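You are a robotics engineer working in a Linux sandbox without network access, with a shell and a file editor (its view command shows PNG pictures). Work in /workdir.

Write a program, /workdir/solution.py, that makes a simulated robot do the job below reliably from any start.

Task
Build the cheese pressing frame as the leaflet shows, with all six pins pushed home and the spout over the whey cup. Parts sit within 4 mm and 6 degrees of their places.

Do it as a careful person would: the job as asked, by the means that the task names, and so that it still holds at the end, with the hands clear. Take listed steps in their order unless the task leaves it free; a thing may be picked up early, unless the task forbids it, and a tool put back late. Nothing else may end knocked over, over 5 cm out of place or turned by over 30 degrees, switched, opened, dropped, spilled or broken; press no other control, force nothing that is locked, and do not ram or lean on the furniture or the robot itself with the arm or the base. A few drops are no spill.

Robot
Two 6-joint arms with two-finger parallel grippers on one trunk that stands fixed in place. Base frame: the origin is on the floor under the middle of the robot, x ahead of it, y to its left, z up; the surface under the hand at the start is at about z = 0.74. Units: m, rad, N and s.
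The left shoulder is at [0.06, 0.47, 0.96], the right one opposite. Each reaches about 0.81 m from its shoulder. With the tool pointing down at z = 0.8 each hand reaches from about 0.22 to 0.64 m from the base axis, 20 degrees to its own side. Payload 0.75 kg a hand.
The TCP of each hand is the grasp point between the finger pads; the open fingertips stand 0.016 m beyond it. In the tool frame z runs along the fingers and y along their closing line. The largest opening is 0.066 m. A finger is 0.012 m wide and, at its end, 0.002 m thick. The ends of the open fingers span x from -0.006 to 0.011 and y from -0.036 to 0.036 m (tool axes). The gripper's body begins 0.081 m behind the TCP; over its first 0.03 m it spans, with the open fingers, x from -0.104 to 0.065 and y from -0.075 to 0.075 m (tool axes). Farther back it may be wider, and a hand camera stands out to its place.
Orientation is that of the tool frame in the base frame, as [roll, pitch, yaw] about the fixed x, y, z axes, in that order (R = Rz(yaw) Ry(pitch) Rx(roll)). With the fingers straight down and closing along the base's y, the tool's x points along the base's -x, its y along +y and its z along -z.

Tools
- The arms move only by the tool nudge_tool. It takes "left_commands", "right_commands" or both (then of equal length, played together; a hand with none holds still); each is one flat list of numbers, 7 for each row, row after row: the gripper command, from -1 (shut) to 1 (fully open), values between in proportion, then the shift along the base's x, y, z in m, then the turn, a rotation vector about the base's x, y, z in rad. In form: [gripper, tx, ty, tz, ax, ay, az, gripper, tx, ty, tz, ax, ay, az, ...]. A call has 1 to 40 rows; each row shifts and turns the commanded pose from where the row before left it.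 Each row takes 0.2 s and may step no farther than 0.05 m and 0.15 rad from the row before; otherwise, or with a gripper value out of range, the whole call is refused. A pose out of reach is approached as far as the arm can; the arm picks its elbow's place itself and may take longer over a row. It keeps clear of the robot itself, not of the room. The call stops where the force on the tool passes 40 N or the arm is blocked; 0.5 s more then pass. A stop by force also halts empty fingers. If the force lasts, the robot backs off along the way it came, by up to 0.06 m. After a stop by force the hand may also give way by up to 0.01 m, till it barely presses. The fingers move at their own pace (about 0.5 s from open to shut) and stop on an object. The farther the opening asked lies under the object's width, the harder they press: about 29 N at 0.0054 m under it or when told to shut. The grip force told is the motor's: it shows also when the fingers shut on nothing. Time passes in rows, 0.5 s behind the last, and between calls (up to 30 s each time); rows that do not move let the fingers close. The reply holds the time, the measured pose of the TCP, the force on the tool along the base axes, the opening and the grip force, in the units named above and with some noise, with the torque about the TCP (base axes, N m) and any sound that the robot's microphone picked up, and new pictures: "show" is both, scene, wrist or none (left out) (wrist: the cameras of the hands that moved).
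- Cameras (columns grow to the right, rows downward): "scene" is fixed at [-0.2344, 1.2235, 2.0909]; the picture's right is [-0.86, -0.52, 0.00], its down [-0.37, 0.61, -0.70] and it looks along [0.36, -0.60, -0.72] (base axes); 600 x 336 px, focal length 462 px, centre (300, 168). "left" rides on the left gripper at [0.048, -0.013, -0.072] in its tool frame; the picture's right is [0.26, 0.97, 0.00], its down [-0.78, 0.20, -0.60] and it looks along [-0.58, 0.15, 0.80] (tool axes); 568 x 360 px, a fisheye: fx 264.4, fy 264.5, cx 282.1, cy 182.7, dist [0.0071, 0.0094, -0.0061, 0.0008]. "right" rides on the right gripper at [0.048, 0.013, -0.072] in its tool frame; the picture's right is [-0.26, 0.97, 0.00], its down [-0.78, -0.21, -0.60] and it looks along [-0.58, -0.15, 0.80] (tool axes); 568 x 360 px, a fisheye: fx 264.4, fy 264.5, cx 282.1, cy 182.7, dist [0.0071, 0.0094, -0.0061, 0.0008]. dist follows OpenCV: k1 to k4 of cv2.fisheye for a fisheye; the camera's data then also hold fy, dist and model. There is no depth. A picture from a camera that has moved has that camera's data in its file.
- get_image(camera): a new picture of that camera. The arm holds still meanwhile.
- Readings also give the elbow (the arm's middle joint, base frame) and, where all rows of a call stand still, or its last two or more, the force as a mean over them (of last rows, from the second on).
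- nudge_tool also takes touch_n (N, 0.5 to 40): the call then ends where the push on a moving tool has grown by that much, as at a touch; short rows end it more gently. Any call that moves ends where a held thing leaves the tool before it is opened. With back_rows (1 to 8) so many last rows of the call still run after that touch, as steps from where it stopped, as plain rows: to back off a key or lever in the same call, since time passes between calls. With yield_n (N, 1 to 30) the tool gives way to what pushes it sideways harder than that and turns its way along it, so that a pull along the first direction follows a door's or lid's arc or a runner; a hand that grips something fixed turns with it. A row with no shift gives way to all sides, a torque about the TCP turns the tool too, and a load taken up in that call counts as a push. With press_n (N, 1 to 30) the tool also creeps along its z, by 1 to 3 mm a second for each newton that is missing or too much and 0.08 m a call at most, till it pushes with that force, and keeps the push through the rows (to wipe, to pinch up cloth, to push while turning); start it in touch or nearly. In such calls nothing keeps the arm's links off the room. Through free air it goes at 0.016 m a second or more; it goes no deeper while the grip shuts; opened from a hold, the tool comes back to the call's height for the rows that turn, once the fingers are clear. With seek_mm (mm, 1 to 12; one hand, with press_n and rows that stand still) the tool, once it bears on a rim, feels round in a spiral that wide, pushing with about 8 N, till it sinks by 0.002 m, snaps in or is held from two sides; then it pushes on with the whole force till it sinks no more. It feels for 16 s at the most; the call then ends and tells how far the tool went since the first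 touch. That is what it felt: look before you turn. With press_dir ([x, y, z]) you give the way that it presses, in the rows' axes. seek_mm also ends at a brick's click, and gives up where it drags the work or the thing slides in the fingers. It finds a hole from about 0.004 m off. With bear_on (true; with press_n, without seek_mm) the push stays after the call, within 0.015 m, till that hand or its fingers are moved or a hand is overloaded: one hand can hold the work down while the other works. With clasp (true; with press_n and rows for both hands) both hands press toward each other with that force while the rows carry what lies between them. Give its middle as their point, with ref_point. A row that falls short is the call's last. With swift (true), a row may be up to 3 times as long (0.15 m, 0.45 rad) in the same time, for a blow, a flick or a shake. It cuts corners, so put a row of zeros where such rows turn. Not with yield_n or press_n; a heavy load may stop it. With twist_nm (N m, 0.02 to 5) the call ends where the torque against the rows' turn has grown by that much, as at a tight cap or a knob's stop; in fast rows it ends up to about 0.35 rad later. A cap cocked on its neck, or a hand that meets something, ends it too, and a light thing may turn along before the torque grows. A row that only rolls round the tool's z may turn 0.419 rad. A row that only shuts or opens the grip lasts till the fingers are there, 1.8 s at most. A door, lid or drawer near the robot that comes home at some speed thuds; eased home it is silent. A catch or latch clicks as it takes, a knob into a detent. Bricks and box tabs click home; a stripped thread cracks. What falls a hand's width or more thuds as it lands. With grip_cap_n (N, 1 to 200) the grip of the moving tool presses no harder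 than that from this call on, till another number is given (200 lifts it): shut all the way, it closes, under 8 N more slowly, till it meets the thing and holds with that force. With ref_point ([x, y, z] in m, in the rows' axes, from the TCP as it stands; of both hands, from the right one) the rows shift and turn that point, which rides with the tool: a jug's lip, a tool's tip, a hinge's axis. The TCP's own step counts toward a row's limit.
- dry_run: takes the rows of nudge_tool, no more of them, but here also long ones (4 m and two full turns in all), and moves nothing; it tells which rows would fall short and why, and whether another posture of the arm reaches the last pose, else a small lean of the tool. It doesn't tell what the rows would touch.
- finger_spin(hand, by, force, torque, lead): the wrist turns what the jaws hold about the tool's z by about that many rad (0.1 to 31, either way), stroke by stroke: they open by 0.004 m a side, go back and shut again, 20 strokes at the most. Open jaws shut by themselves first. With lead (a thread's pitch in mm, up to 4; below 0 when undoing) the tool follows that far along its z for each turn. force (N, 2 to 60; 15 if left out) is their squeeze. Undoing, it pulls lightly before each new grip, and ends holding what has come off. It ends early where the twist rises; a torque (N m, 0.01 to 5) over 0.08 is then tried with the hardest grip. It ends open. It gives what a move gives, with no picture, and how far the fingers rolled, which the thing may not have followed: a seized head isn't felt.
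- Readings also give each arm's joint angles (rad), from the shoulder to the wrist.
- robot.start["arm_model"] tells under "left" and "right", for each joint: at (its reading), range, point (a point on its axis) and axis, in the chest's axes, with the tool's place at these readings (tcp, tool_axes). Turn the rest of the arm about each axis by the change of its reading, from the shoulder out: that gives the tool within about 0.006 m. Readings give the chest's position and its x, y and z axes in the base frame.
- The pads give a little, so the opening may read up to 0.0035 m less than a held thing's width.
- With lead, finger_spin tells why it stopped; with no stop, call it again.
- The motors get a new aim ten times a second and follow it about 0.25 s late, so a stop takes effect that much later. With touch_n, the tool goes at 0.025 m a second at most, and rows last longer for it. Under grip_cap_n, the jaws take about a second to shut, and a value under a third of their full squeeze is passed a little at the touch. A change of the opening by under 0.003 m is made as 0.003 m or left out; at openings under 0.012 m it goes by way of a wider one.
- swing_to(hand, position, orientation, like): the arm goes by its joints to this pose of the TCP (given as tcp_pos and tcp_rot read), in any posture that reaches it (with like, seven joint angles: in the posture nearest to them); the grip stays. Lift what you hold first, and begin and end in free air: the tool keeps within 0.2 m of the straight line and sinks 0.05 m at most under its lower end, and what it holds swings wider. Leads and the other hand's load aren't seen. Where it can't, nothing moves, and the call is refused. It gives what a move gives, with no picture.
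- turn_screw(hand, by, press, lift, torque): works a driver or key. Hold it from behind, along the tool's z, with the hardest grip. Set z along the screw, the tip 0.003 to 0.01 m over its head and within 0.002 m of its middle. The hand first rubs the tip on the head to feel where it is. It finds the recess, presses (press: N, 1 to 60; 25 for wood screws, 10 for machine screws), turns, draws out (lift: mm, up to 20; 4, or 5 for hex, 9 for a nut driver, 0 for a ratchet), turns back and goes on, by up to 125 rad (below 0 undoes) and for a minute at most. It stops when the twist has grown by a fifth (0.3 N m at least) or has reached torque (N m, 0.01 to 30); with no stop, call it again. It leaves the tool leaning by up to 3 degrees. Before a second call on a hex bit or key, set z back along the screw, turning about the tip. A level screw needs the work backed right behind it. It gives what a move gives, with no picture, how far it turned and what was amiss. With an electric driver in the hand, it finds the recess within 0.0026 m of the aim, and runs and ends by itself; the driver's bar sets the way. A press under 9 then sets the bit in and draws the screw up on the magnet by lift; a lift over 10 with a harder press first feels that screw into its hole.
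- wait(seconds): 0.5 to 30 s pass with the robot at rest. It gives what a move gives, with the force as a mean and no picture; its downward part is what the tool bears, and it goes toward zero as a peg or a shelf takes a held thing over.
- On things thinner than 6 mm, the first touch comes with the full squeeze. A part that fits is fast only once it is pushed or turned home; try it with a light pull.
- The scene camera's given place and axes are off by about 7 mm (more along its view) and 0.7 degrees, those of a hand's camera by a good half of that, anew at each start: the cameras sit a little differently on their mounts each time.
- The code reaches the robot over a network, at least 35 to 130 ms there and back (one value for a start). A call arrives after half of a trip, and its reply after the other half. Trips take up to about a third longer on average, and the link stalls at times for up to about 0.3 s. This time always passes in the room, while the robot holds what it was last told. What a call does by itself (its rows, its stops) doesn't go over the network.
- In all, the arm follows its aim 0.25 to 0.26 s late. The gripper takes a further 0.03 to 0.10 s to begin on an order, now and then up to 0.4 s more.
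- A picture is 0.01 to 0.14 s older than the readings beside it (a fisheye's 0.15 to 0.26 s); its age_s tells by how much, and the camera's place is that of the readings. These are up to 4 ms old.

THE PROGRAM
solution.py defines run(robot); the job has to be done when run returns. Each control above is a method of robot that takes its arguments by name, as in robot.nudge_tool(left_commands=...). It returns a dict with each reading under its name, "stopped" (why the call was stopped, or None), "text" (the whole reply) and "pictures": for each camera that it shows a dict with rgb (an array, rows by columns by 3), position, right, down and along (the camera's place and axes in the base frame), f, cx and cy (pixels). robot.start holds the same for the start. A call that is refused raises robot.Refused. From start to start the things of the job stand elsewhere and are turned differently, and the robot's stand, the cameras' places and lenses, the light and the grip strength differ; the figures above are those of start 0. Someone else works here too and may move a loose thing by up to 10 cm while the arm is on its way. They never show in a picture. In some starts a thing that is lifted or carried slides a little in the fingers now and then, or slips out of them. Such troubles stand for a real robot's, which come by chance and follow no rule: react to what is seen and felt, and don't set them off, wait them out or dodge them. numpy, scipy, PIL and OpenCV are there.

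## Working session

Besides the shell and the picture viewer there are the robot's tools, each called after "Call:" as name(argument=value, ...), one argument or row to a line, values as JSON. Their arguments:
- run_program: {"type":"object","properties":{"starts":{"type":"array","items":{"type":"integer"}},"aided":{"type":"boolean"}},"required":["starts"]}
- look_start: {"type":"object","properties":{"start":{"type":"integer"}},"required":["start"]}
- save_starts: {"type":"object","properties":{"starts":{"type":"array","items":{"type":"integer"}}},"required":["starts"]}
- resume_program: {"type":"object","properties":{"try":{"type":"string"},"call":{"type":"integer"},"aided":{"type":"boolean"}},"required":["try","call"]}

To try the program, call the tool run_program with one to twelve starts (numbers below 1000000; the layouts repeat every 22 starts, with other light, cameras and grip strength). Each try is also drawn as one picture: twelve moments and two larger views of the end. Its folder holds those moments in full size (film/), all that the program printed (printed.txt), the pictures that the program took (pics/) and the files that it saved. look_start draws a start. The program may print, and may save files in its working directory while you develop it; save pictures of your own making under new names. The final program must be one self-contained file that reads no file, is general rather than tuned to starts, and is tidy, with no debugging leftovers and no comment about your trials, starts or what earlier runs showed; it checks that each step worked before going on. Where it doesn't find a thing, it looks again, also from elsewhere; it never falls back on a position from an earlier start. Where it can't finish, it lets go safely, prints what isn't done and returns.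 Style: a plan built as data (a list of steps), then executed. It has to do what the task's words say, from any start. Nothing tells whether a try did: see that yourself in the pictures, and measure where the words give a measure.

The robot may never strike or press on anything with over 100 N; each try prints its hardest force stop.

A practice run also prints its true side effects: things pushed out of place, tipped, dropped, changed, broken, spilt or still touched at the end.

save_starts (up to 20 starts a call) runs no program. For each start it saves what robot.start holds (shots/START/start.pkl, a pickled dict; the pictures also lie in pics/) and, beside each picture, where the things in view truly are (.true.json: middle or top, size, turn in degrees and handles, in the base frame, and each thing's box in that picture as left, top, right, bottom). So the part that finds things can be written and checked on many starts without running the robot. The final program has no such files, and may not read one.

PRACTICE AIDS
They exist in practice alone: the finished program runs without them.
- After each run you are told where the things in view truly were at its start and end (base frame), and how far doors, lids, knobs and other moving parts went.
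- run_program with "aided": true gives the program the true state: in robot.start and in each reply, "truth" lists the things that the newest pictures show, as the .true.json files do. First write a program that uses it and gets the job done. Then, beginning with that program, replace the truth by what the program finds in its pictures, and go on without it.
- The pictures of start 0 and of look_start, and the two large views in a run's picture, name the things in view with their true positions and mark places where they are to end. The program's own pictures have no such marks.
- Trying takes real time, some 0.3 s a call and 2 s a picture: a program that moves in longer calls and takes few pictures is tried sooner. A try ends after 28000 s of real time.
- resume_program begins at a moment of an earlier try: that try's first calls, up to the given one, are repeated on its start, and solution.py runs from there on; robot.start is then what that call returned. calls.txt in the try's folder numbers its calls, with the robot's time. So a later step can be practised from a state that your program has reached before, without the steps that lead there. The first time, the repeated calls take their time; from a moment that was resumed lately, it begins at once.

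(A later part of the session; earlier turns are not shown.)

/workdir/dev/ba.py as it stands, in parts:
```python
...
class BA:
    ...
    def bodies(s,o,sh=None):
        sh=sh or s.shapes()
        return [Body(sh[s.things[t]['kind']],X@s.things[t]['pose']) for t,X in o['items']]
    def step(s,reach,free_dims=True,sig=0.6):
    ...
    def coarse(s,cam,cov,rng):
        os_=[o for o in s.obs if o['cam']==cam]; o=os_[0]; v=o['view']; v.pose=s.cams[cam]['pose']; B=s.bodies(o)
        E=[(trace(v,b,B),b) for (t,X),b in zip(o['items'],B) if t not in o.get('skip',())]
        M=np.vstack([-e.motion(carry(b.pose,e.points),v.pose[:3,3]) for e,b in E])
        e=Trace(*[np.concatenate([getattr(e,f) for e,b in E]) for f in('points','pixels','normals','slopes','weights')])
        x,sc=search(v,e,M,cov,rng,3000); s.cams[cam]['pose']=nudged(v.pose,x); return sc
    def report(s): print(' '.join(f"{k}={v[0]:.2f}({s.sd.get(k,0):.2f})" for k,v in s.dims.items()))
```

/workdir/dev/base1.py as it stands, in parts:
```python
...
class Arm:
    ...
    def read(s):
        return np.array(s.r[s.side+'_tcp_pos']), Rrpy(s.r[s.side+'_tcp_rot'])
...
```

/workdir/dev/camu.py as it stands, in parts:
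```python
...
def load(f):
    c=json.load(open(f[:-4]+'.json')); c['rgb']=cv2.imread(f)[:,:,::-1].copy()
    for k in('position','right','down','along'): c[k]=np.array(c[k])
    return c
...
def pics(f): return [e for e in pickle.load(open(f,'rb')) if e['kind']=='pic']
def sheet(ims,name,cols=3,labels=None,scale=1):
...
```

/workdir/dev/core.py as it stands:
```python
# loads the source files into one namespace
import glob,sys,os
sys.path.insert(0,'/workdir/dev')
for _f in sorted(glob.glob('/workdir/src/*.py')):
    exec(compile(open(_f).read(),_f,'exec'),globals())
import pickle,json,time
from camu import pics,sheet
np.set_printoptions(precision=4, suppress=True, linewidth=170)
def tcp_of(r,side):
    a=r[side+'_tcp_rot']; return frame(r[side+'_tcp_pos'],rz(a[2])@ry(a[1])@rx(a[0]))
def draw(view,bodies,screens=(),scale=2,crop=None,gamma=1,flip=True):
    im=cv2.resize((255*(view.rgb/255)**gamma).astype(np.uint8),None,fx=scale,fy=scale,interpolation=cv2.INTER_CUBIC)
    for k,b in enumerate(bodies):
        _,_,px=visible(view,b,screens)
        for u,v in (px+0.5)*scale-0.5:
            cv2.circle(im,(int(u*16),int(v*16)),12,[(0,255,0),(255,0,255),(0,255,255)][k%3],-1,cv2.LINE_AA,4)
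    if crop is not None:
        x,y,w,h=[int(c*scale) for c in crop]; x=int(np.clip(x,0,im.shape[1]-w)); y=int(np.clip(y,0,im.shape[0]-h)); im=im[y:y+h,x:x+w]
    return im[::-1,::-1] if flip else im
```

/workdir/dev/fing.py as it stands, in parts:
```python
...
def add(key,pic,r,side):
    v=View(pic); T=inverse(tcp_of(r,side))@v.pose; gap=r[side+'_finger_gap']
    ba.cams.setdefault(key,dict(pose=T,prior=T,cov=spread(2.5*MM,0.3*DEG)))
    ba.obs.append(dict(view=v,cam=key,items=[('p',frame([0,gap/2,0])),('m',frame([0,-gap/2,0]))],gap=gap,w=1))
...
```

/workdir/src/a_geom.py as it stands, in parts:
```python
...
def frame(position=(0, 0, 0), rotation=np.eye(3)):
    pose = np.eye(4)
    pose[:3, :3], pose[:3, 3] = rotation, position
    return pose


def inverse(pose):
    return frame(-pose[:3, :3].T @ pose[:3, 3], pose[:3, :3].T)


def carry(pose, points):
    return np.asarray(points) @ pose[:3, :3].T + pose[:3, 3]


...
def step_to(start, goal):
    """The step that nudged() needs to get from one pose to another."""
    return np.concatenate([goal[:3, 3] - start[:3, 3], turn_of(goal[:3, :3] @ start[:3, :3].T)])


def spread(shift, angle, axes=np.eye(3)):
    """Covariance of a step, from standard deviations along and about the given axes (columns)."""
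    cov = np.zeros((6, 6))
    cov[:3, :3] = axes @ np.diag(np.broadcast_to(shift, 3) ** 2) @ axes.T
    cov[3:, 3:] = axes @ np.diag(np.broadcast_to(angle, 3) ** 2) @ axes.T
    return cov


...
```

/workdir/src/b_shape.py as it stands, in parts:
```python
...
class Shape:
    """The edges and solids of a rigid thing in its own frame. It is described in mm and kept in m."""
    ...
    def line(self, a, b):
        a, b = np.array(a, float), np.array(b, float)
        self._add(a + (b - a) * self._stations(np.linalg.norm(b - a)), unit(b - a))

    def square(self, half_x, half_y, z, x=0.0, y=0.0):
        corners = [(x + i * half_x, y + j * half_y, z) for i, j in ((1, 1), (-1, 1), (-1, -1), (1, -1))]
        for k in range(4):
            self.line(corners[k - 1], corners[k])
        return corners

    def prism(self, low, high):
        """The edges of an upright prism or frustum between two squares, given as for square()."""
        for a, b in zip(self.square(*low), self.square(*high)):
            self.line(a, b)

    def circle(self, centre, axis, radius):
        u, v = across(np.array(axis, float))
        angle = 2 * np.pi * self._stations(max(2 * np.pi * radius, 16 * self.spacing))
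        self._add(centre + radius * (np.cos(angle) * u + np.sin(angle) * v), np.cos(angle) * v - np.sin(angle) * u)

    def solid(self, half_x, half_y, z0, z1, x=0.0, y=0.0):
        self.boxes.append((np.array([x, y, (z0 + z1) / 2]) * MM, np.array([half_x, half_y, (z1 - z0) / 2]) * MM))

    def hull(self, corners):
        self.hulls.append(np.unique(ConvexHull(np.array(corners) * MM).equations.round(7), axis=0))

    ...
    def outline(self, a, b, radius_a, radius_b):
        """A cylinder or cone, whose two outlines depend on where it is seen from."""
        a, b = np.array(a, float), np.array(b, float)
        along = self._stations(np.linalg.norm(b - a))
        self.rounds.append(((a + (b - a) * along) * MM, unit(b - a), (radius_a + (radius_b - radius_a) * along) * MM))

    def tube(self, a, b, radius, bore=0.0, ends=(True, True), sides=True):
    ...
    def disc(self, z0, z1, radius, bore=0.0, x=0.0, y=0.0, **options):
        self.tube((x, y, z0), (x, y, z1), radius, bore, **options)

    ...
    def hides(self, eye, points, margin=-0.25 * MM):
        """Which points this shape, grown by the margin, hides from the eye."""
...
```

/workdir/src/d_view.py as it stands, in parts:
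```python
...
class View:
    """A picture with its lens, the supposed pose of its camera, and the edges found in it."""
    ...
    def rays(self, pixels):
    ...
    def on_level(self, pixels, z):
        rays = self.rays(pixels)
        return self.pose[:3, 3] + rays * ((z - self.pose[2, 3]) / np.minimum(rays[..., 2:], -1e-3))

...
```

View /workdir/v/a.png

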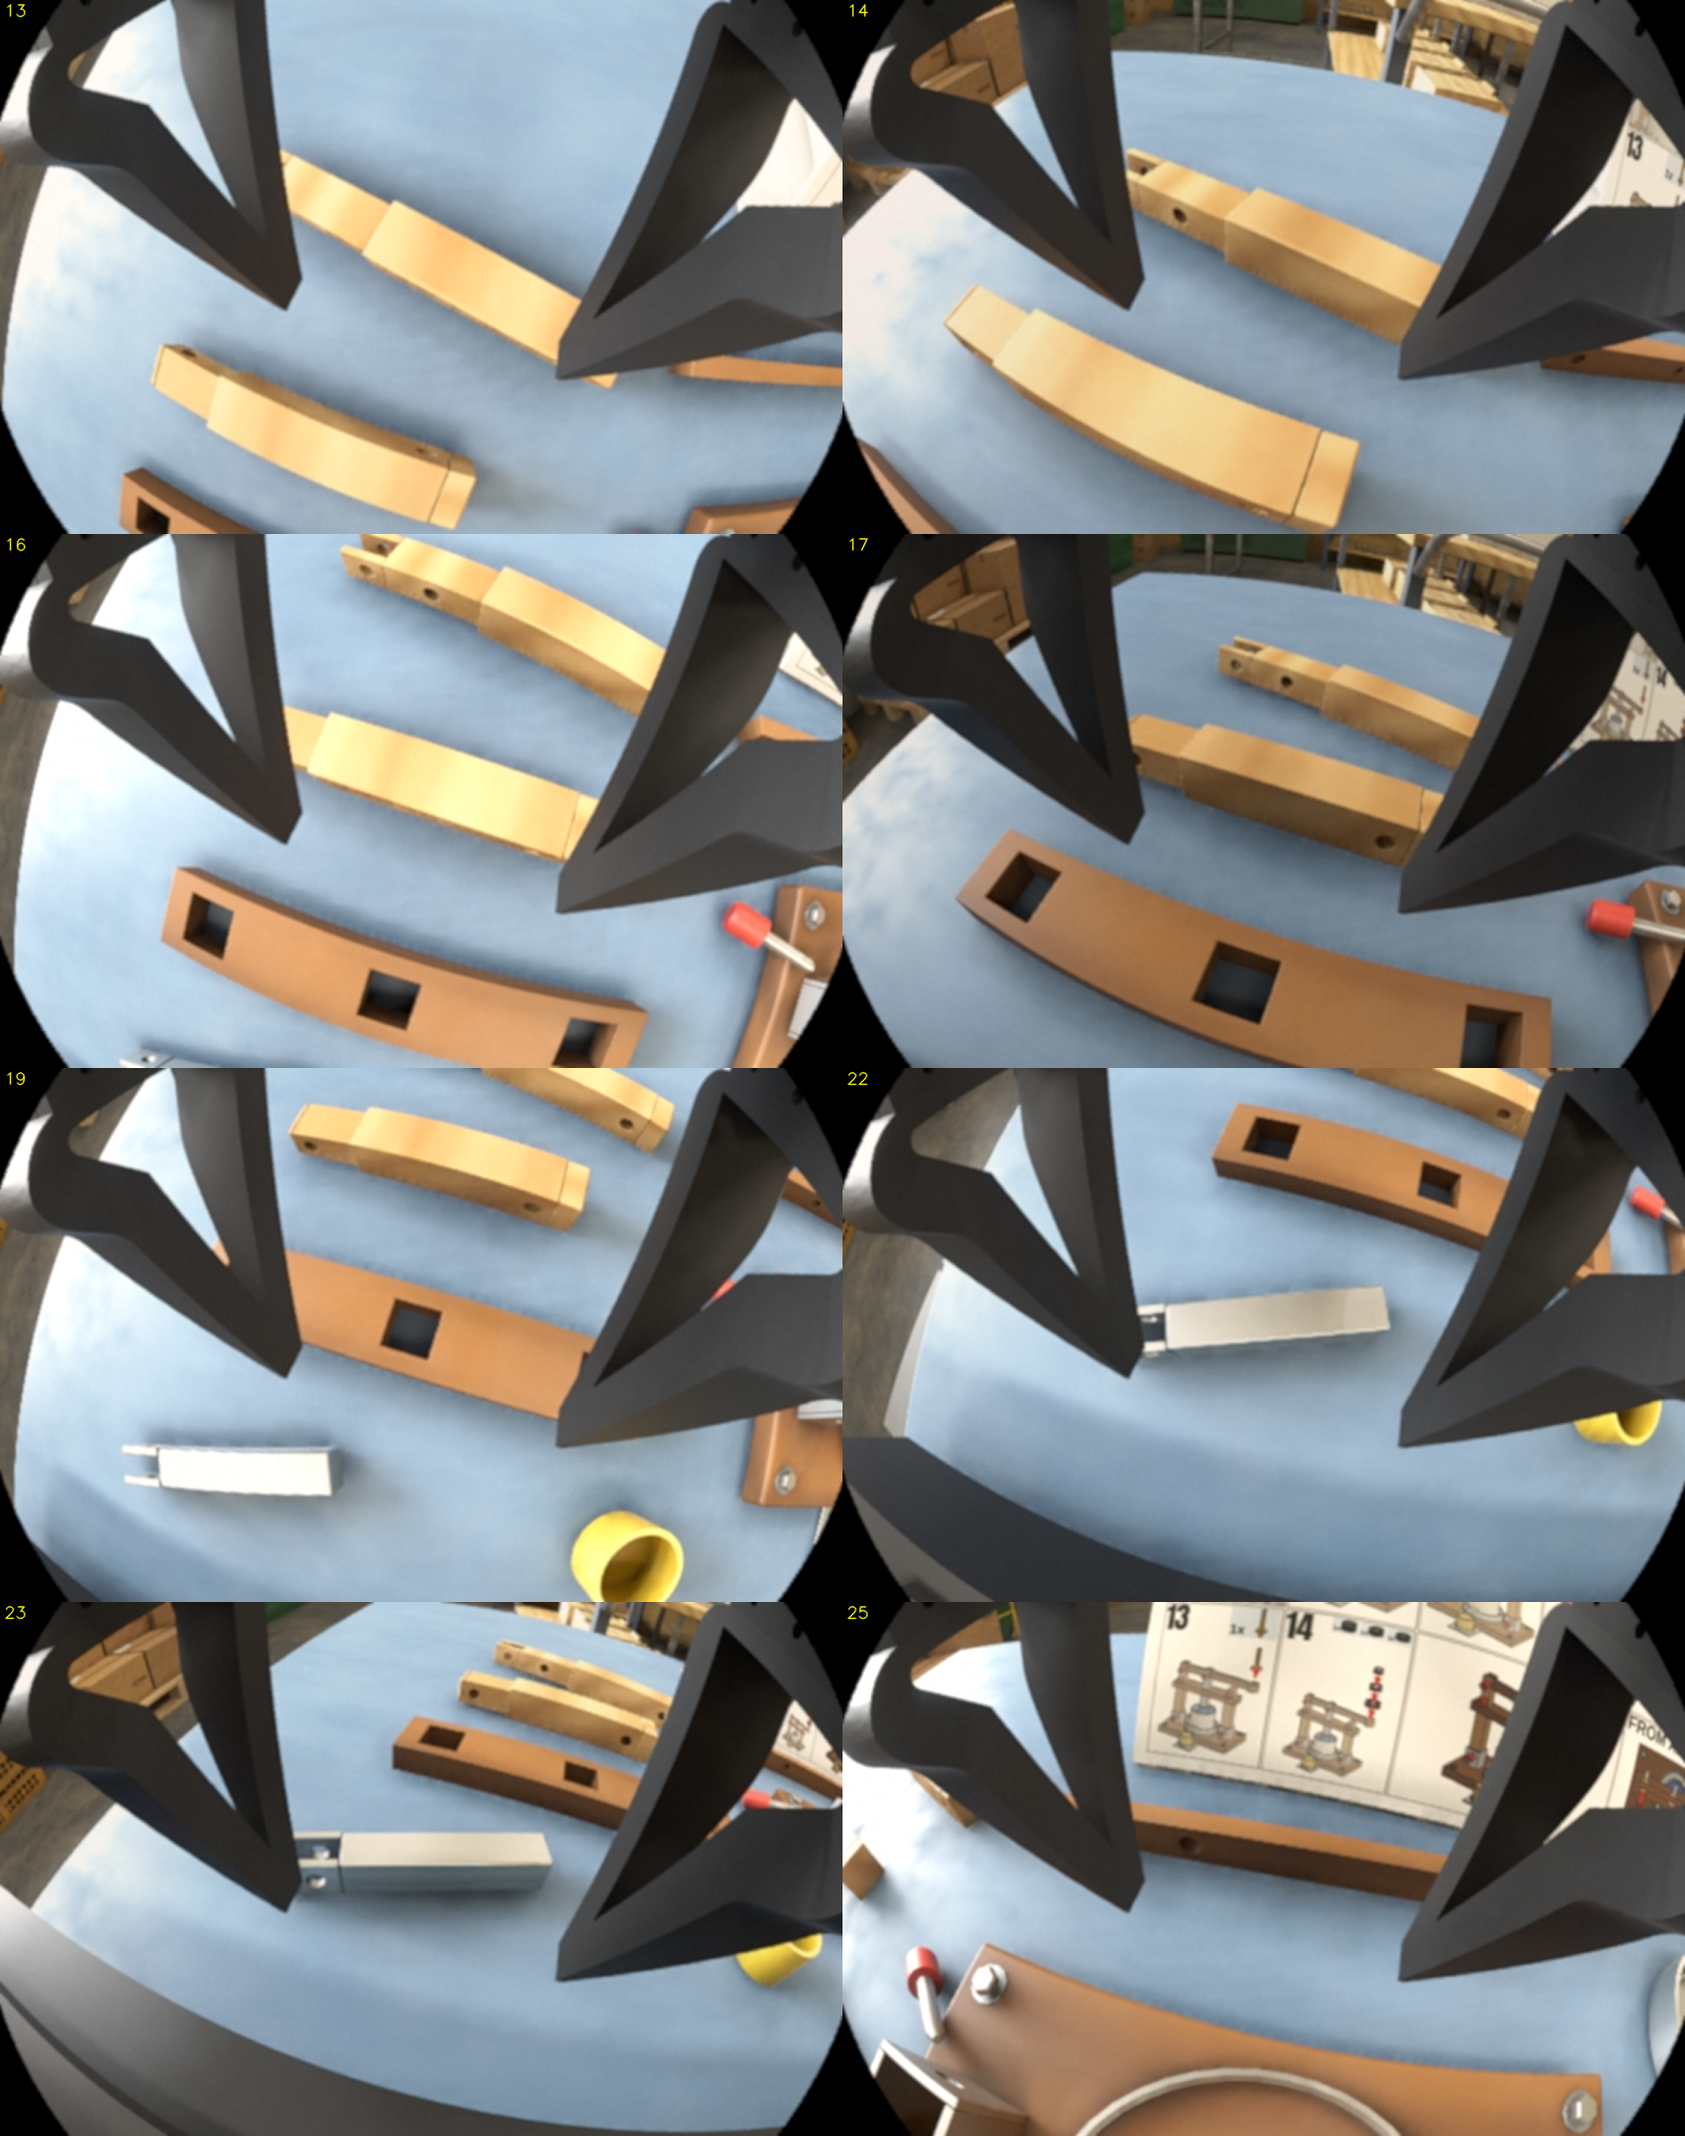

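```bash
cd /workdir/dev; cat > models.py <<'E'
from ba import *
dims=dict(
 bw=[65,3],bl=[120,3],bh=[18,3],sy=[85,2],so=[17,2],si=[14,2],st=[56,4],shz=[38,4],shr=[4.5,1],
 ro=[55,2],ri=[52,2],rh=[22,2],boltx=[51,3],bolty=[106,3],boltr=[7,2],
 tabx=[-124,6],tabw=[29,3],tabh=[2,1],cupx=[-95,5],cro=[24.5,2],cri=[22,2],crh=[6,2],
 pw=[13,0],pfoot=[11.5,1.5],ptap=[12,2],psh=[120,3],pn=[11,1],tall=[195,0],short=[155,0],pfork=[170,3],pprong=[6.5,1],h1=[20,3],h2=[146,3],h3=[183,3],hr=[4.5,1],pch=[152,2],pchw=[9.5,1.5],
 barl=[110,0],barw=[19,0],barh=[18,0],bhy=[85,1.5],bho=[12,1],bhi=[10.8,1],
 plw=[10,0],pll=[119,0],plf=[96,3],plp=[6,1],plh=[107,3],plr=[4.5,1],
 lev0=[12,3],levt=[5.2,1],levh=[21,0.5],leye=[16,0.3],lbore=[6,1],lh2=[85,2],lhr=[4.5,1],lhz=[10.5,1],
 kr=[8,0],kl=[20,2],sr=[3.8,1],tapl=[6,2],tapr=[2,1],
 dr=[50,0.3],dri=[47.5,1],dh=[18,4],dfl=[3,1],diro=[42,2],diri=[39,2],dirh=[7,2],
 mr=[38,0],mri=[34.5,1],mh=[60,0],mch=[42,3],
 fr=[33.5,0],fh=[8,2],fkr=[15,1.5],
 gr=[5,1],gcr=[15,0],gc0=[14,3],gc1=[19,3],gsr=[5,1],
 wb=[6,1],
 cr=[21,1.5],cin=[18.5,1.5],ch=[32,3])
def base(d):
    s=Shape(3); s.box(d['bw'],d['bl'],0,d['bh'])
    for y in (d['sy'],-d['sy']):
        s.prism((d['so'],d['so'],d['bh'],0,y),(d['so'],d['so'],d['st'],0,y)); s.square(d['si'],d['si'],d['st'],0,y)
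        m,t=(d['so']+d['si'])/2,(d['so']-d['si'])/2
        for k in(1,-1):
            s.solid(t,d['so'],d['bh'],d['st'],k*m,y); s.solid(d['so'],t,d['bh'],d['st'],0,y+k*m); s.circle((k*d['so'],y,d['shz']),EX,d['shr'])
    s.disc(d['bh'],d['rh'],d['ro'],d['ri'],sides=False)
    for i in(1,-1):
        for j in(1,-1): s.circle((i*d['boltx'],j*d['bolty'],d['bh']+1),EZ,d['boltr'])
    s.box((-d['bw']-d['tabx'])/2,d['tabw'],0,d['tabh'],(d['tabx']-d['bw'])/2)
    s.disc(d['tabh'],d['crh'],d['cro'],d['cri'],d['cupx'],sides=False)
    return s
def holes(s,half,z,r,y=0):
    for k in(1,-1): s.circle((k*half,y,z),EX,r)
def post(d,tall):
    s=Shape(); w=d['pw']; n=d['pn']
    for a,b in zip(s.square(d['pfoot'],d['pfoot'],0),[(i*w,j*w,d['ptap']) for i,j in((1,1),(-1,1),(-1,-1),(1,-1))]): s.line(a,b)
    s.solid(d['pfoot'],d['pfoot'],0,d['ptap']); s.box(w,w,d['ptap'],d['psh']); holes(s,w,d['h1'],d['hr']); holes(s,n,d['h2'],d['hr'])
    if tall:
        s.box(n,n,d['psh'],d['pfork'])
        for k in(1,-1): s.box((n-d['pprong'])/2,n,d['pfork'],d['tall'],k*(n+d['pprong'])/2)
        holes(s,n,d['h3'],d['hr'])
    else:
        s.box(n,n,d['psh'],d['pch']); s.square(d['pchw'],d['pchw'],d['short']); s.solid(d['pchw'],d['pchw'],d['pch'],d['short'])
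    return s
def bar(d):
    s=Shape(); s.prism((d['barw'],d['barl'],0),(d['barw'],d['barl'],d['barh']))
    cuts=[(-d['bhy'],d['bho']),(0,d['bhi']),(d['bhy'],d['bho'])]; y0=-d['barl']
    for y,h in cuts:
        s.prism((h,h,0,0,y),(h,h,d['barh'],0,y))
        for k in(1,-1): s.solid((d['barw']-h)/2,h+1,0,d['barh'],k*(d['barw']+h)/2,y)
        s.solid(d['barw'],(y-h-y0)/2,0,d['barh'],0,(y-h+y0)/2); y0=y+h
    s.solid(d['barw'],(d['barl']-y0)/2,0,d['barh'],0,(d['barl']+y0)/2)
    return s
def plunger(d):
    s=Shape(); n=d['plw']; s.box(n,n,0,d['plf'])
    for k in(1,-1): s.box((n-d['plp'])/2,n,d['plf'],d['pll'],k*(n+d['plp'])/2)
    holes(s,n,d['plh'],d['plr']); return s
def lever(d):  # origin: centre of the bounding box's underside, eye toward -y
    s=Shape(); e=-133+d['leye']; y1=e+14.9
    s.box(d['levt'],(133-y1)/2,0,d['levh'],0,(133+y1)/2); s.disc(0,d['levh'],d['leye'],d['lbore'],0,e)
    holes(s,d['levt'],d['lhz'],d['lhr'],133-d['lev0']); holes(s,d['levt'],d['lhz'],d['lhr'],133-d['lev0']-d['lh2']); return s
def pin(d):   # origin: middle; tip toward +x
    s=Shape(1.5); s.tube((-31,0,0),(-31+d['kl'],0,0),d['kr']); s.tube((-31+d['kl'],0,0),(31-d['tapl'],0,0),d['sr'],ends=(False,False))
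    s.outline((31-d['tapl'],0,0),(31,0,0),d['sr'],d['tapr']); s.tube((31-d['tapl'],0,0),(31,0,0),d['tapr'],ends=(False,True),sides=False); return s
def dish(d):
    s=Shape(3); s.disc(0,d['dh'],d['dr'],d['dri'],ends=(False,True)); s.circle((0,0,0),EZ,d['dr']); s.disc(0,d['dfl'],d['dri']+.5,ends=(False,False),sides=False)
    s.disc(d['dfl'],d['dirh'],d['diro'],d['diri'],sides=False); return s
def mould(d):
    s=Shape(3); s.disc(0,d['mh'],d['mr'],d['mri']); s.disc(0,d['mch'],d['mri'],ends=(False,True),sides=False); return s
def follower(d):
    s=Shape(); s.disc(0,d['fh'],d['fr']); s.disc(d['fh'],30,d['fkr']); return s
def peg(d):
    s=Shape(1.5); s.disc(0,d['gc0'],d['gsr']); s.disc(d['gc0'],d['gc1'],d['gcr']); s.disc(d['gc1'],81,d['gr']); return s
def weight(d,r):
    s=Shape(); s.disc(0,16,r,d['wb']); return s
def cup(d):
    s=Shape(); s.disc(0,d['ch'],d['cr'],d['cin']); s.disc(0,3,d['cr']-1,ends=(False,False),sides=False); return s
makers=dict(base=base,tall=lambda d:post(d,1),short=lambda d:post(d,0),bar=bar,plunger=plunger,lever=lever,pin=pin,dish=dish,mould=mould,follower=follower,peg=peg,large=lambda d:weight(d,27),middling=lambda d:weight(d,22),small=lambda d:weight(d,17),cup=cup)
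E
cat > t.py <<'E'
from models import *
os.chdir('/workdir')
sz={}
for st in range(20):
    for f in glob.glob(f'shots/{st}/pics/*.true.json'):
        for t in json.load(open(f))['things']: sz.setdefault(t['name'],set()).add(tuple(t['size']))
print(sz)
P=pics('runs/005_start17/log.pkl')
def un(u,v,x0,y0): return np.array([567-((u-x0+.5)/1.5-.5),359-((v-y0+.5)/1.5-.5)])
v=View(P[0]['pic'])
for u in ((255,322),(572,388),(578,255),(310,211)): print(v.on_level(un(*u,0,0),0.76))
print(v.on_level(un(133,343,0,0),0.772))
v=View(P[19]['pic']); print(v.on_level(un(635,1582,0,1080),0.772))
I=[34,35,36,37,40,41,43,46]
sheet([P[i]['pic']['rgb'][::-1,::-1] for i in I],'v/a.png',2,I,1.5)
E
python t.py
```

```text
{'tall post': {(0.026, 0.026, 0.195)}, 'short post': {(0.026, 0.026, 0.155)}, 'spouted dish': {(0.1, 0.136, 0.029)}, 'baby cheese mould': {(0.076, 0.076, 0.06)}, 'blue follower': {(0.067, 0.067, 0.03)}, 'guide bar': {(0.22, 0.038, 0.018)}, 'forked plunger': {(0.02, 0.02, 0.119)}, 'press lever': {(0.266, 0.032, 0.021)}, 'weight peg': {(0.03, 0.03, 0.081)}, 'knobbed pin': {(0.016, 0.062, 0.016)}, 'large iron weight': {(0.054, 0.054, 0.016)}}
[0.3312 0.1581 0.76  ]
[ 0.3368 -0.0606  0.76  ]
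[ 0.4448 -0.0595  0.76  ]
[0.4402 0.1624 0.76  ]
[0.2791 0.2442 0.772 ]
[0.2881 0.2552 0.772 ]
```

View /workdir/v/a.png

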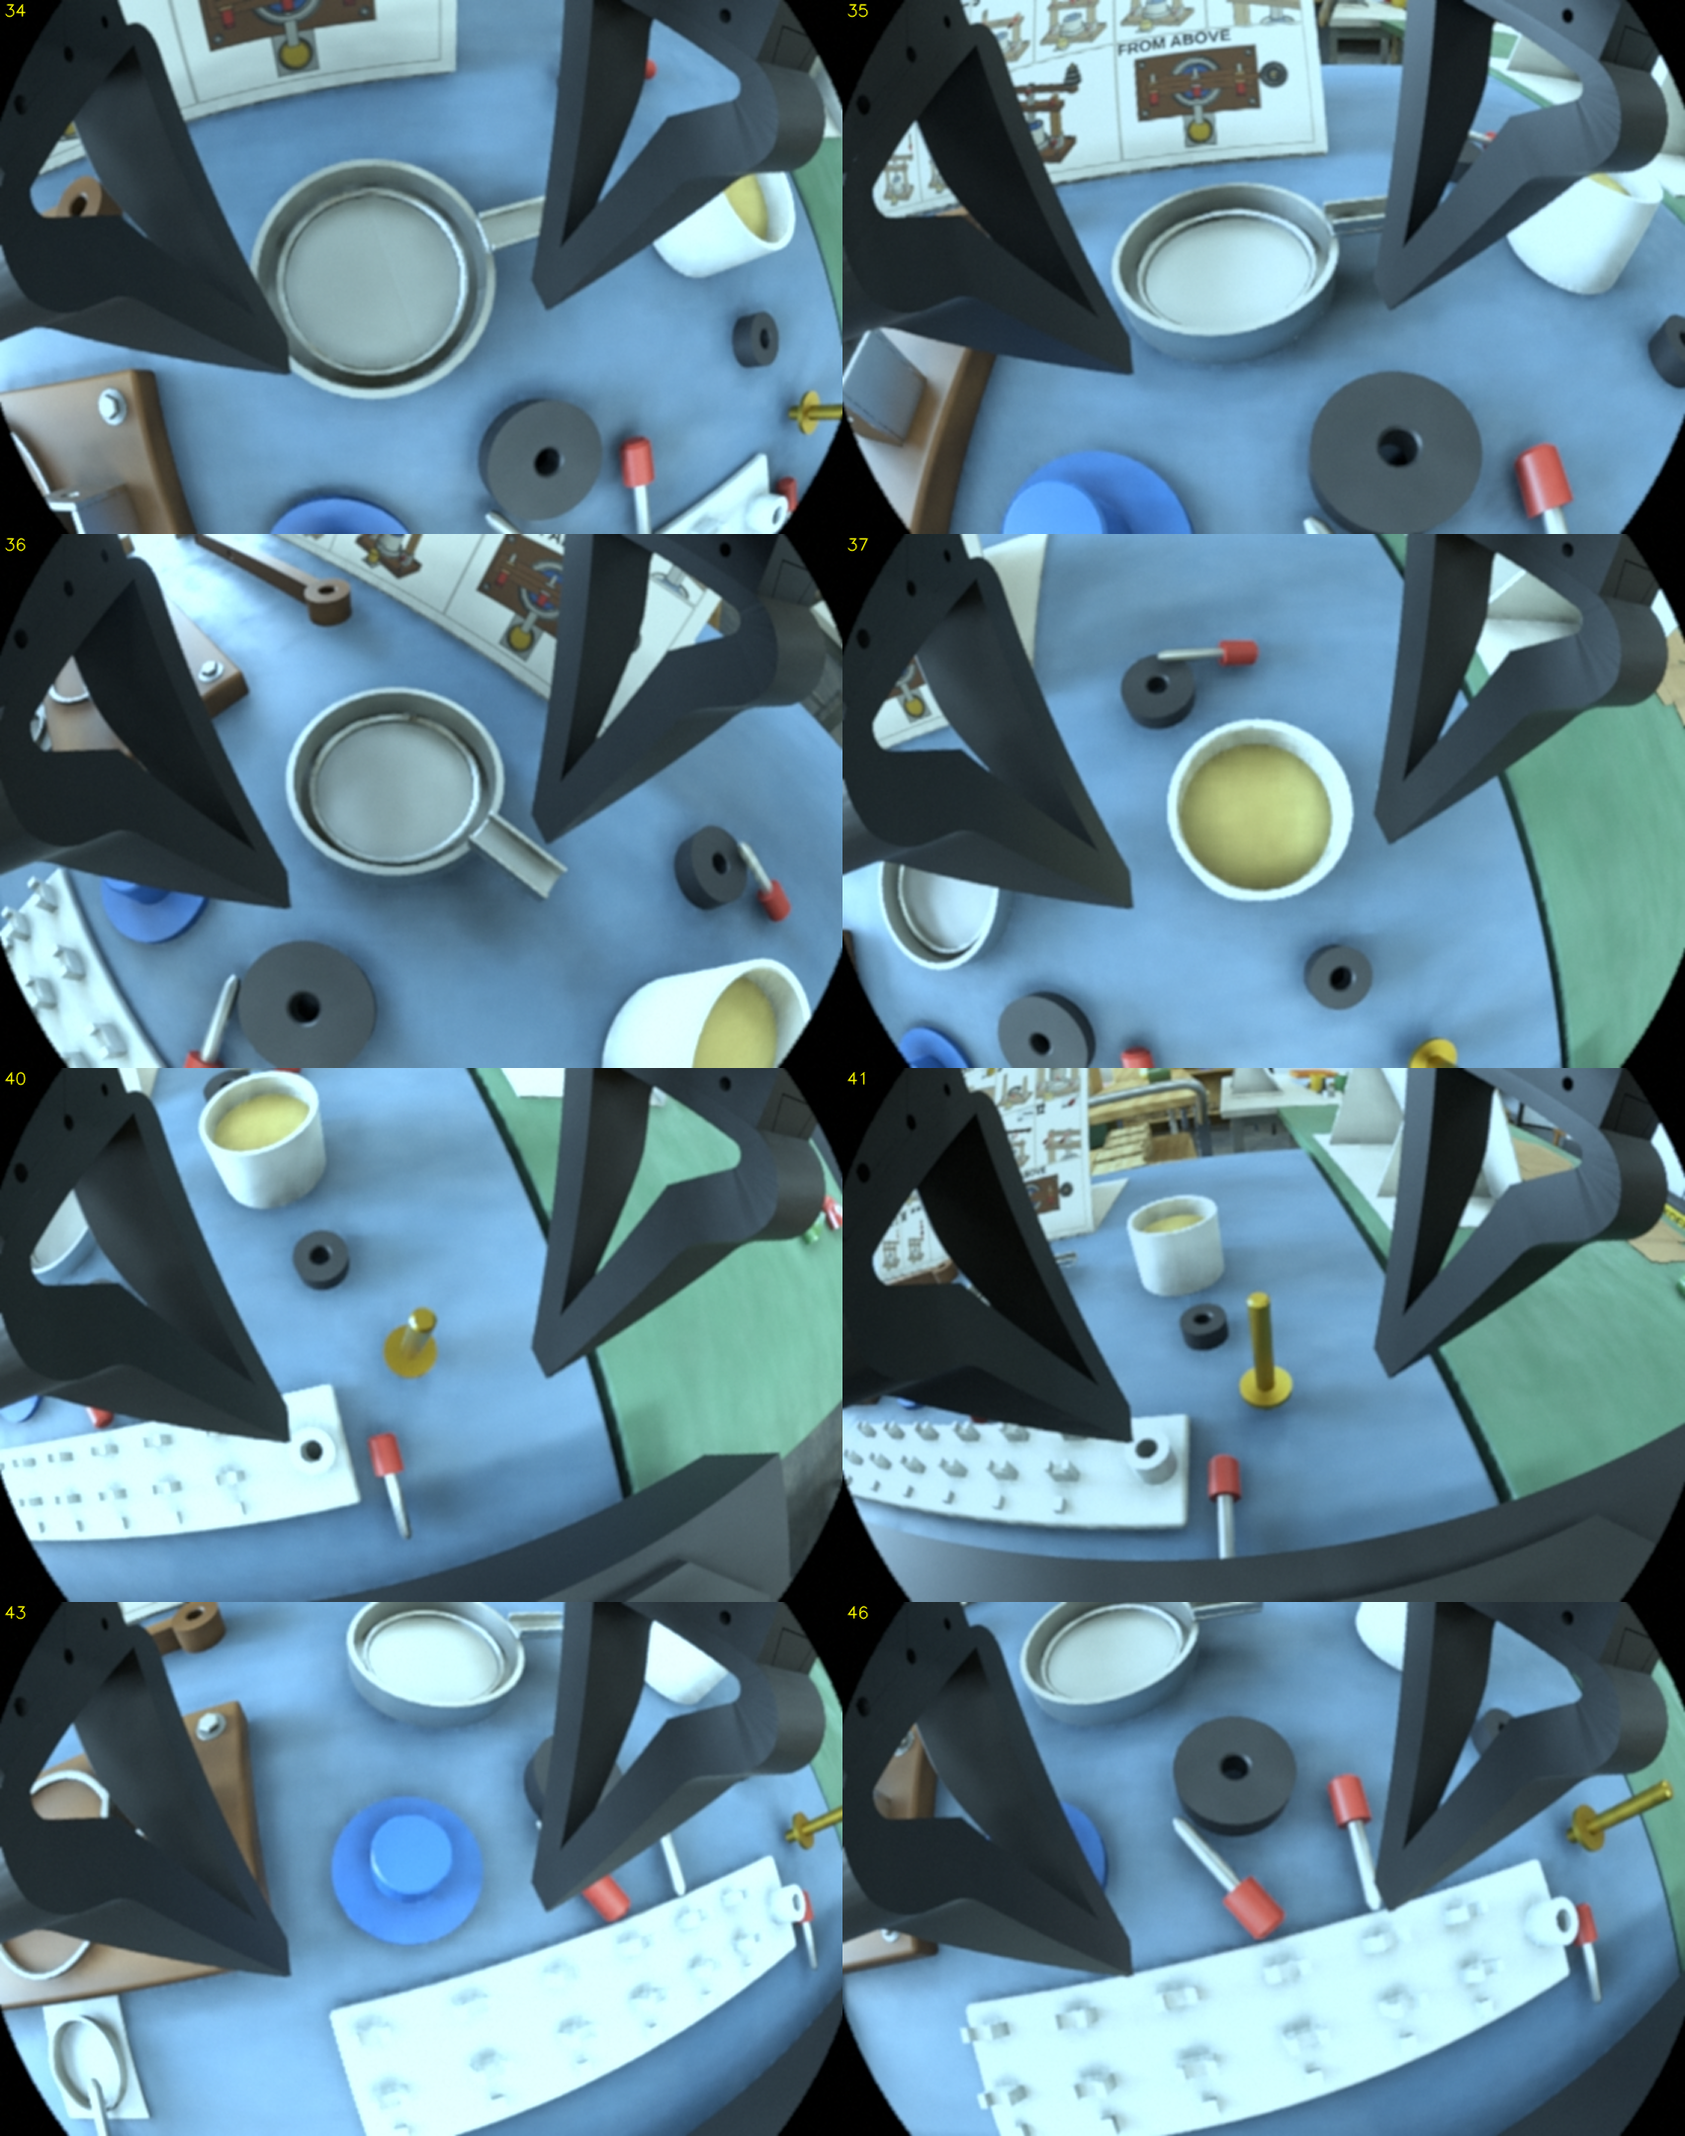

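```bash
cd /workdir/dev; python - <<'E'
s=open('models.py').read()
s=s.replace("dirh=[7,2],","dirh=[7,2],spw=[9,1.5],spz0=[29,2],spz1=[26,3],spl=[86,0.5],spx0=[47,2],spd=[6,2],")
s=s.replace("dh=[18,4]","dh=[22,4]")
s=s.replace("""s.disc(d['dfl'],d['dirh'],d['diro'],d['diri'],sides=False); return s""","""s.disc(d['dfl'],d['dirh'],d['diro'],d['diri'],sides=False)
    c=[]
    for k in(1,-1):
        for dz in (0,-d['spd']):
            a,b=(-d['spx0'],k*d['spw'],d['spz0']+dz),(-d['spl'],k*d['spw'],d['spz1']+dz); s.line(a,b); c+=[a,b]
    s.line((-d['spl'],d['spw'],d['spz1']-d['spd']),(-d['spl'],-d['spw'],d['spz1']-d['spd'])); s.hull(c)
    return s""")
open('models.py','w').write(s)
E
cat > fit1.py <<'E'
from models import *
os.chdir('/workdir')
P=pics('runs/005_start17/log.pkl')
makers['p']=lambda d:FINGERS[1]; makers['m']=lambda d:FINGERS[-1]
ba=BA(dims,makers)
def lying(c,yaw,L):  # top toward yaw
    z=np.array([np.cos(yaw*DEG),np.sin(yaw*DEG),0]); x=np.cross(EZ,z); R=np.array([x,np.cross(z,x),z]).T
    return frame(np.array(c)-z*L/2,R)
def up(x,y,yaw=0): return frame([x,y,0.74],rz(yaw*DEG))
flat=lambda s,a:spread(np.array([s,s,0.05])*MM,np.array([0.05,0.05,a])*DEG)
def add(n,k,T,cov): ba.things[n]=dict(kind=k,pose=T,prior=T,cov=cov)
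add('base','base',up(0.388,0.048,1),flat(8,3))
add('tall','tall',lying((0.545,0.342,0.753),73,0.195),flat(.5,.4)); add('short','short',lying((0.456,0.376,0.753),84,0.155),flat(.5,.4))
add('plunger','plunger',lying((0.281,0.439,0.75),108,0.119),flat(.5,.4))
add('bar','bar',up(0.366,0.364,-4),flat(.4,.4)); add('lever','lever',up(0.525,0.077,2),flat(.4,.4))
add('dish','dish',up(0.463-0.018*np.sin(3*DEG),-0.198+0.018,93),flat(.6,.4))
for n,x,y in(('mould',.454,-.37),('follower',.342,-.133),('peg',.296,-.432),('large',.365,-.23),('middling',.548,-.336),('small',.366,-.394)): add(n,n,up(x,y),flat(.4,.01))
add('cup','cup',up(0.284,0.25),flat(8,.01))
add('pin1','pin',frame([0.322,-0.215,0.748],rz(28*DEG)),spread(.6*MM,np.array([3,3,1])*DEG))
add('pin2','pin',frame([0.224,-0.405,0.748],rz(180*DEG)),spread(.6*MM,np.array([3,3,1])*DEG))
add('pin3','pin',frame([0.322,-0.277,0.748],rz(176*DEG)@ry(-11*DEG)),spread(1.5*MM,np.array([3,3,1])*DEG))
# fingers -> camera mounts
fb=BA({},dict(p=makers['p'],m=makers['m']))
for k in 'pm': fb.things[k]=dict(kind=k,pose=np.eye(4),prior=np.eye(4),cov=spread(1e-6,1e-6))
for i in (13,14,19,37,40,46):
    e=P[i]; v=View(e['pic']); T=inverse(tcp_of(e['r'],e['side']))@v.pose; gap=e['r'][e['side']+'_finger_gap']
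    fb.cams.setdefault(e['side'],dict(pose=T,prior=T,cov=spread(3.5*MM,0.3*DEG)))
    fb.obs.append(dict(view=v,cam=e['side'],items=[('p',frame([0,gap/2,0])),('m',frame([0,-gap/2,0]))]))
rng=np.random.default_rng(0)
for k in fb.cams: fb.coarse(k,spread(3.5*MM,0.3*DEG),rng)
for r in (4,3,2,1.5,1.2): fb.step(r)
for k,c in fb.cams.items(): print(k,step_to(c['prior'],c['pose'])*[1e3,1e3,1e3,57,57,57])
for i,e in enumerate(P):
    v=View(e['pic']); c=fb.cams[e['side']]; tcp=v.pose@inverse(c['prior']); v.pose=tcp@c['pose']; gap=e['r'][e['side']+'_finger_gap']
    # mask fingers
    rows,cols=np.indices(v.free.shape); rays=v.rays(np.stack([cols,rows],-1).reshape(-1,2)); eye=v.pose[:3,3]; m=np.zeros(len(rays),bool)
    for sg in(1,-1):
        X=inverse(tcp@frame([0,sg*gap/2,0])); m|=FINGERS[sg].hides(carry(X,eye),carry(X,eye+rays*0.2),1*MM)
    v.free[m.reshape(v.free.shape)]=0
    items=[(n,np.eye(4)) for n,t in ba.things.items() if np.linalg.norm(t['pose'][:3,3]-eye)<0.4]
    ba.cams[i]=dict(pose=v.pose.copy(),prior=v.pose.copy(),cov=spread(10*MM,3*DEG),tcp=tcp,mount=c['pose'])
    ba.obs.append(dict(view=v,cam=i,items=items))
t=time.time()
print([round(ba.coarse(i,spread(6*MM,1.5*DEG),rng),2) for i in ba.cams],time.time()-t)
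for r in (5,4,3): print(ba.step(r,False))
for r in (4,3,3,2,2,1.5,1.5,1.2,1.2): print(ba.step(r),end=' ')
ba.report(); print(time.time()-t)
for o in ba.obs:
    c=ba.cams[o['cam']]; print(o['cam'],np.round(step_to(c['tcp'],c['pose']@inverse(c['mount']))*[1e3,1e3,1e3,57,57,57],1),round(np.average([a[2] for a in o['ag']],weights=[a[1] for a in o['ag']]),2))
pickle.dump((ba.dims,ba.cams,ba.things),open('dev/fit1.pkl','wb'))
I=[2,6,17,23,36,46]
for i in I: ba.obs[i]['view'].pose=ba.cams[i]['pose']
sheet([draw(ba.obs[i]['view'],ba.bodies(ba.obs[i]),ba.bodies(ba.obs[i]),scale=1.7) for i in I],'v/a.png',2)
E
python fit1.py
```

```text
left [-5.5608  1.6477  6.6558  0.1019  0.1102 -0.5215]
right [-0.976  -2.1988  0.782  -0.2899 -0.021   0.4028]
[np.float64(0.42), np.float64(0.49), np.float64(0.49), np.float64(0.42), np.float64(0.48), np.float64(0.48), np.float64(0.41), np.float64(0.46), np.float64(0.51), np.float64(0.49), np.float64(0.46), np.float64(0.49), np.float64(0.46), np.float64(0.62), np.float64(0.66), np.float64(0.67), np.float64(0.58), np.float64(0.6), np.float64(0.61), np.float64(0.59), np.float64(0.51), np.float64(0.75), np.float64(0.61), np.float64(0.58), np.float64(0.61), np.float64(0.52), np.float64(0.7), np.float64(0.43), np.float64(0.43), np.float64(0.43), np.float64(0.43), np.float64(0.41), np.float64(0.41), np.float64(0.48), np.float64(0.55), np.float64(0.49), np.float64(0.58), np.float64(0.64), np.float64(0.67), np.float64(0.58), np.float64(0.6), np.float64(0.58), np.float64(0.58), np.float64(0.42), np.float64(0.39), np.float64(0.43), np.float64(0.48), np.float64(0.53), np.float64(0.45)] 5.947968244552612
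1.181196150637705
0.9277781469157402
0.7293251866675078
0.9064753612873186 0.6786631204382098 0.653580157216127 0.48126629806798504 0.47098664056506234 0.38613281577288505 0.38175833291801875 0.32860737469067286 0.3257040312154094 bw=65.02(0.03) bl=119.54(0.05) bh=18.21(0.04) sy=86.02(0.04) so=16.63(0.02) si=13.38(0.02) st=54.99(0.05) shz=38.21(0.11) shr=3.28(0.07) ro=54.86(0.03) ri=52.26(0.03) rh=21.90(0.06) boltx=50.87(0.05) bolty=106.27(0.06) boltr=7.71(0.03) tabx=-124.42(0.09) tabw=30.64(0.03) tabh=0.02(0.07) cupx=-95.84(0.08) cro=24.16(0.06) cri=23.16(0.07) crh=4.47(0.14) pw=13.00(0.00) pfoot=12.36(0.04) ptap=10.89(0.06) psh=114.89(0.06) pn=10.63(0.02) tall=195.00(0.00) short=155.00(0.00) pfork=168.67(0.11) pprong=6.03(0.08) h1=21.99(0.11) h2=142.60(0.13) h3=181.16(0.23) hr=3.68(0.05) pch=152.57(0.13) pchw=10.00(0.19) barl=110.00(0.00) barw=19.00(0.00) barh=18.00(0.00) bhy=85.39(0.04) bho=11.63(0.02) bhi=10.52(0.02) plw=10.00(0.00) pll=119.00(0.00) plf=96.00(3.00) plp=6.09(0.05) plh=106.61(0.30) plr=4.59(0.19) lev0=14.38(0.21) levt=5.22(0.02) levh=21.00(0.50) leye=15.94(0.05) lbore=5.43(0.12) lh2=84.83(0.26) lhr=3.60(0.09) lhz=11.27(0.14) kr=8.00(0.00) kl=21.32(0.07) sr=2.86(0.02) tapl=6.00(2.00) tapr=0.73(0.18) dr=50.23(0.03) dri=46.59(0.04) dh=19.53(0.07) dfl=2.75(0.12) diro=41.63(0.05) diri=39.52(0.05) dirh=6.33(0.12) spw=8.14(0.06) spz0=27.52(0.17) spz1=27.18(0.24) spl=85.86(0.34) spx0=46.99(2.00) spd=6.02(0.15) mr=38.00(0.00) mri=34.19(0.04) mh=60.00(0.00) mch=41.89(0.10) fr=33.50(0.00) fh=7.50(0.06) fkr=15.75(0.03) gr=5.23(0.04) gcr=15.00(0.00) gc0=15.04(0.20) gc1=18.66(0.16) gsr=5.05(0.18) wb=6.16(0.04) cr=21.52(0.04) cin=18.40(0.05) ch=32.18(0.10)
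36.10924410820007
0 [-1.  -0.3 -0.3  0.4  0.7 -1.4] 0.63
1 [ 2.4  3.4  3.  -1.3  2.3 -1.5] 0.63
2 [ 2.4  5.3  1.6 -0.7  2.2 -1.4] 0.58
3 [ 3.4  5.1  7.7  0.1  0.1 -1.9] 0.54
4 [ 3.8  5.3  2.7 -0.8  0.2 -0.9] 0.58
5 [ 4.7  6.  -0.9  0.8  1.4 -0.7] 0.7
6 [ 5.   5.6 -1.8  1.6  2.1 -0.3] 0.63
7 [ 0.7  1.6 -4.8  1.   0.3 -2. ] 0.59
8 [ 4.2  2.   0.4 -0.2  3.  -1.3] 0.72
9 [ 3.2  3.8  0.2 -0.4  2.7 -0.9] 0.74
10 [ 0.8  7.8 -2.2  1.   1.5 -1. ] 0.7
11 [ 4.8  2.3  0.8 -1.6  3.5 -1.2] 0.72
12 [-3.1  2.9 -0.5 -0.3 -1.4 -0.4] 0.49
13 [ 1.   0.8  2.9 -2.7  0.9 -2. ] 0.81
14 [ 0.2  4.1  0.2 -0.4  1.4 -1.3] 0.84
15 [ 0.1  1.8  1.1 -1.1  1.8 -1.7] 0.84
16 [ 1.3  0.6  2.9 -2.6  1.2 -1.2] 0.84
17 [ 0.3  4.3  0.6 -0.5  1.3 -1.1] 0.82
18 [-0.6  2.4  1.3 -1.2  1.7 -1.3] 0.84
19 [ 0.8  0.2  3.6 -2.3  1.4 -0.9] 0.8
20 [-1.   5.   1.2  0.4  1.4 -0.6] 0.76
21 [-1.2  2.4  2.5 -0.8  2.  -0.8] 0.86
22 [ 0.1  0.7  6.3 -2.8  1.8 -0.8] 0.75
23 [-4.2  3.9  6.2 -0.8  2.1 -0.9] 0.78
24 [-2.2  2.1  3.  -1.   2.  -0.6] 0.8
25 [ 1.   5.  -1.  -0.5  2.3 -1.9] 0.61
26 [ 0.2  3.8  4.5 -1.7  2.2 -2.7] 0.76
27 [ 3.5  1.7 -5.2  2.1 -3.4 -0.4] 0.5
28 [ 4.2  0.9 -0.6  0.1 -1.8 -1. ] 0.52
29 [ 1.6  3.8 -0.9  2.  -1.   0.7] 0.62
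30 [-1.9  6.9  0.5  1.9 -0.9  0.5] 0.64
31 [-2.6  5.2 -1.5  0.5 -2.1 -0.6] 0.61
32 [-5.   7.   0.6  1.5 -1.4  0.3] 0.58
33 [ 9.3  3.  -1.8  1.2  0.4  0.2] 0.61
34 [-1.3  2.  -3.7 -1.1 -2.2 -0.7] 0.78
35 [-1.6  4.5  0.9  0.8 -1.6  0.1] 0.73
36 [-0.6  2.9 -1.1 -0.1 -2.5 -0.3] 0.75
37 [ 0.5 -0.3 -3.  -1.3 -1.8 -0.5] 0.81
38 [ 1.1  1.7  2.  -0.1 -1.7 -0. ] 0.78
39 [ 1.7  1.5 -0.3 -0.8 -2.1 -0.1] 0.74
40 [ 1.1 -2.4 -1.4 -1.4 -1.5 -0.2] 0.78
41 [ 1.8 -0.6  4.  -0.2 -1.5 -0.3] 0.79
42 [ 1.9 -0.5  2.5 -1.3 -1.9 -0.1] 0.8
43 [-1.9  1.3 -3.8 -0.5 -2.1 -0.7] 0.67
44 [-4.   5.  -0.   1.3 -1.4  0.2] 0.65
45 [-1.3  3.8 -1.7  0.1 -2.1 -0.3] 0.61
46 [-1.2 -0.1 -3.3 -0.6 -1.9 -0.4] 0.8
47 [-3.5  4.5  0.8  1.4 -1.2  0.4] 0.77
48 [-0.5  3.  -0.8  0.  -2.  -0.1] 0.66
```

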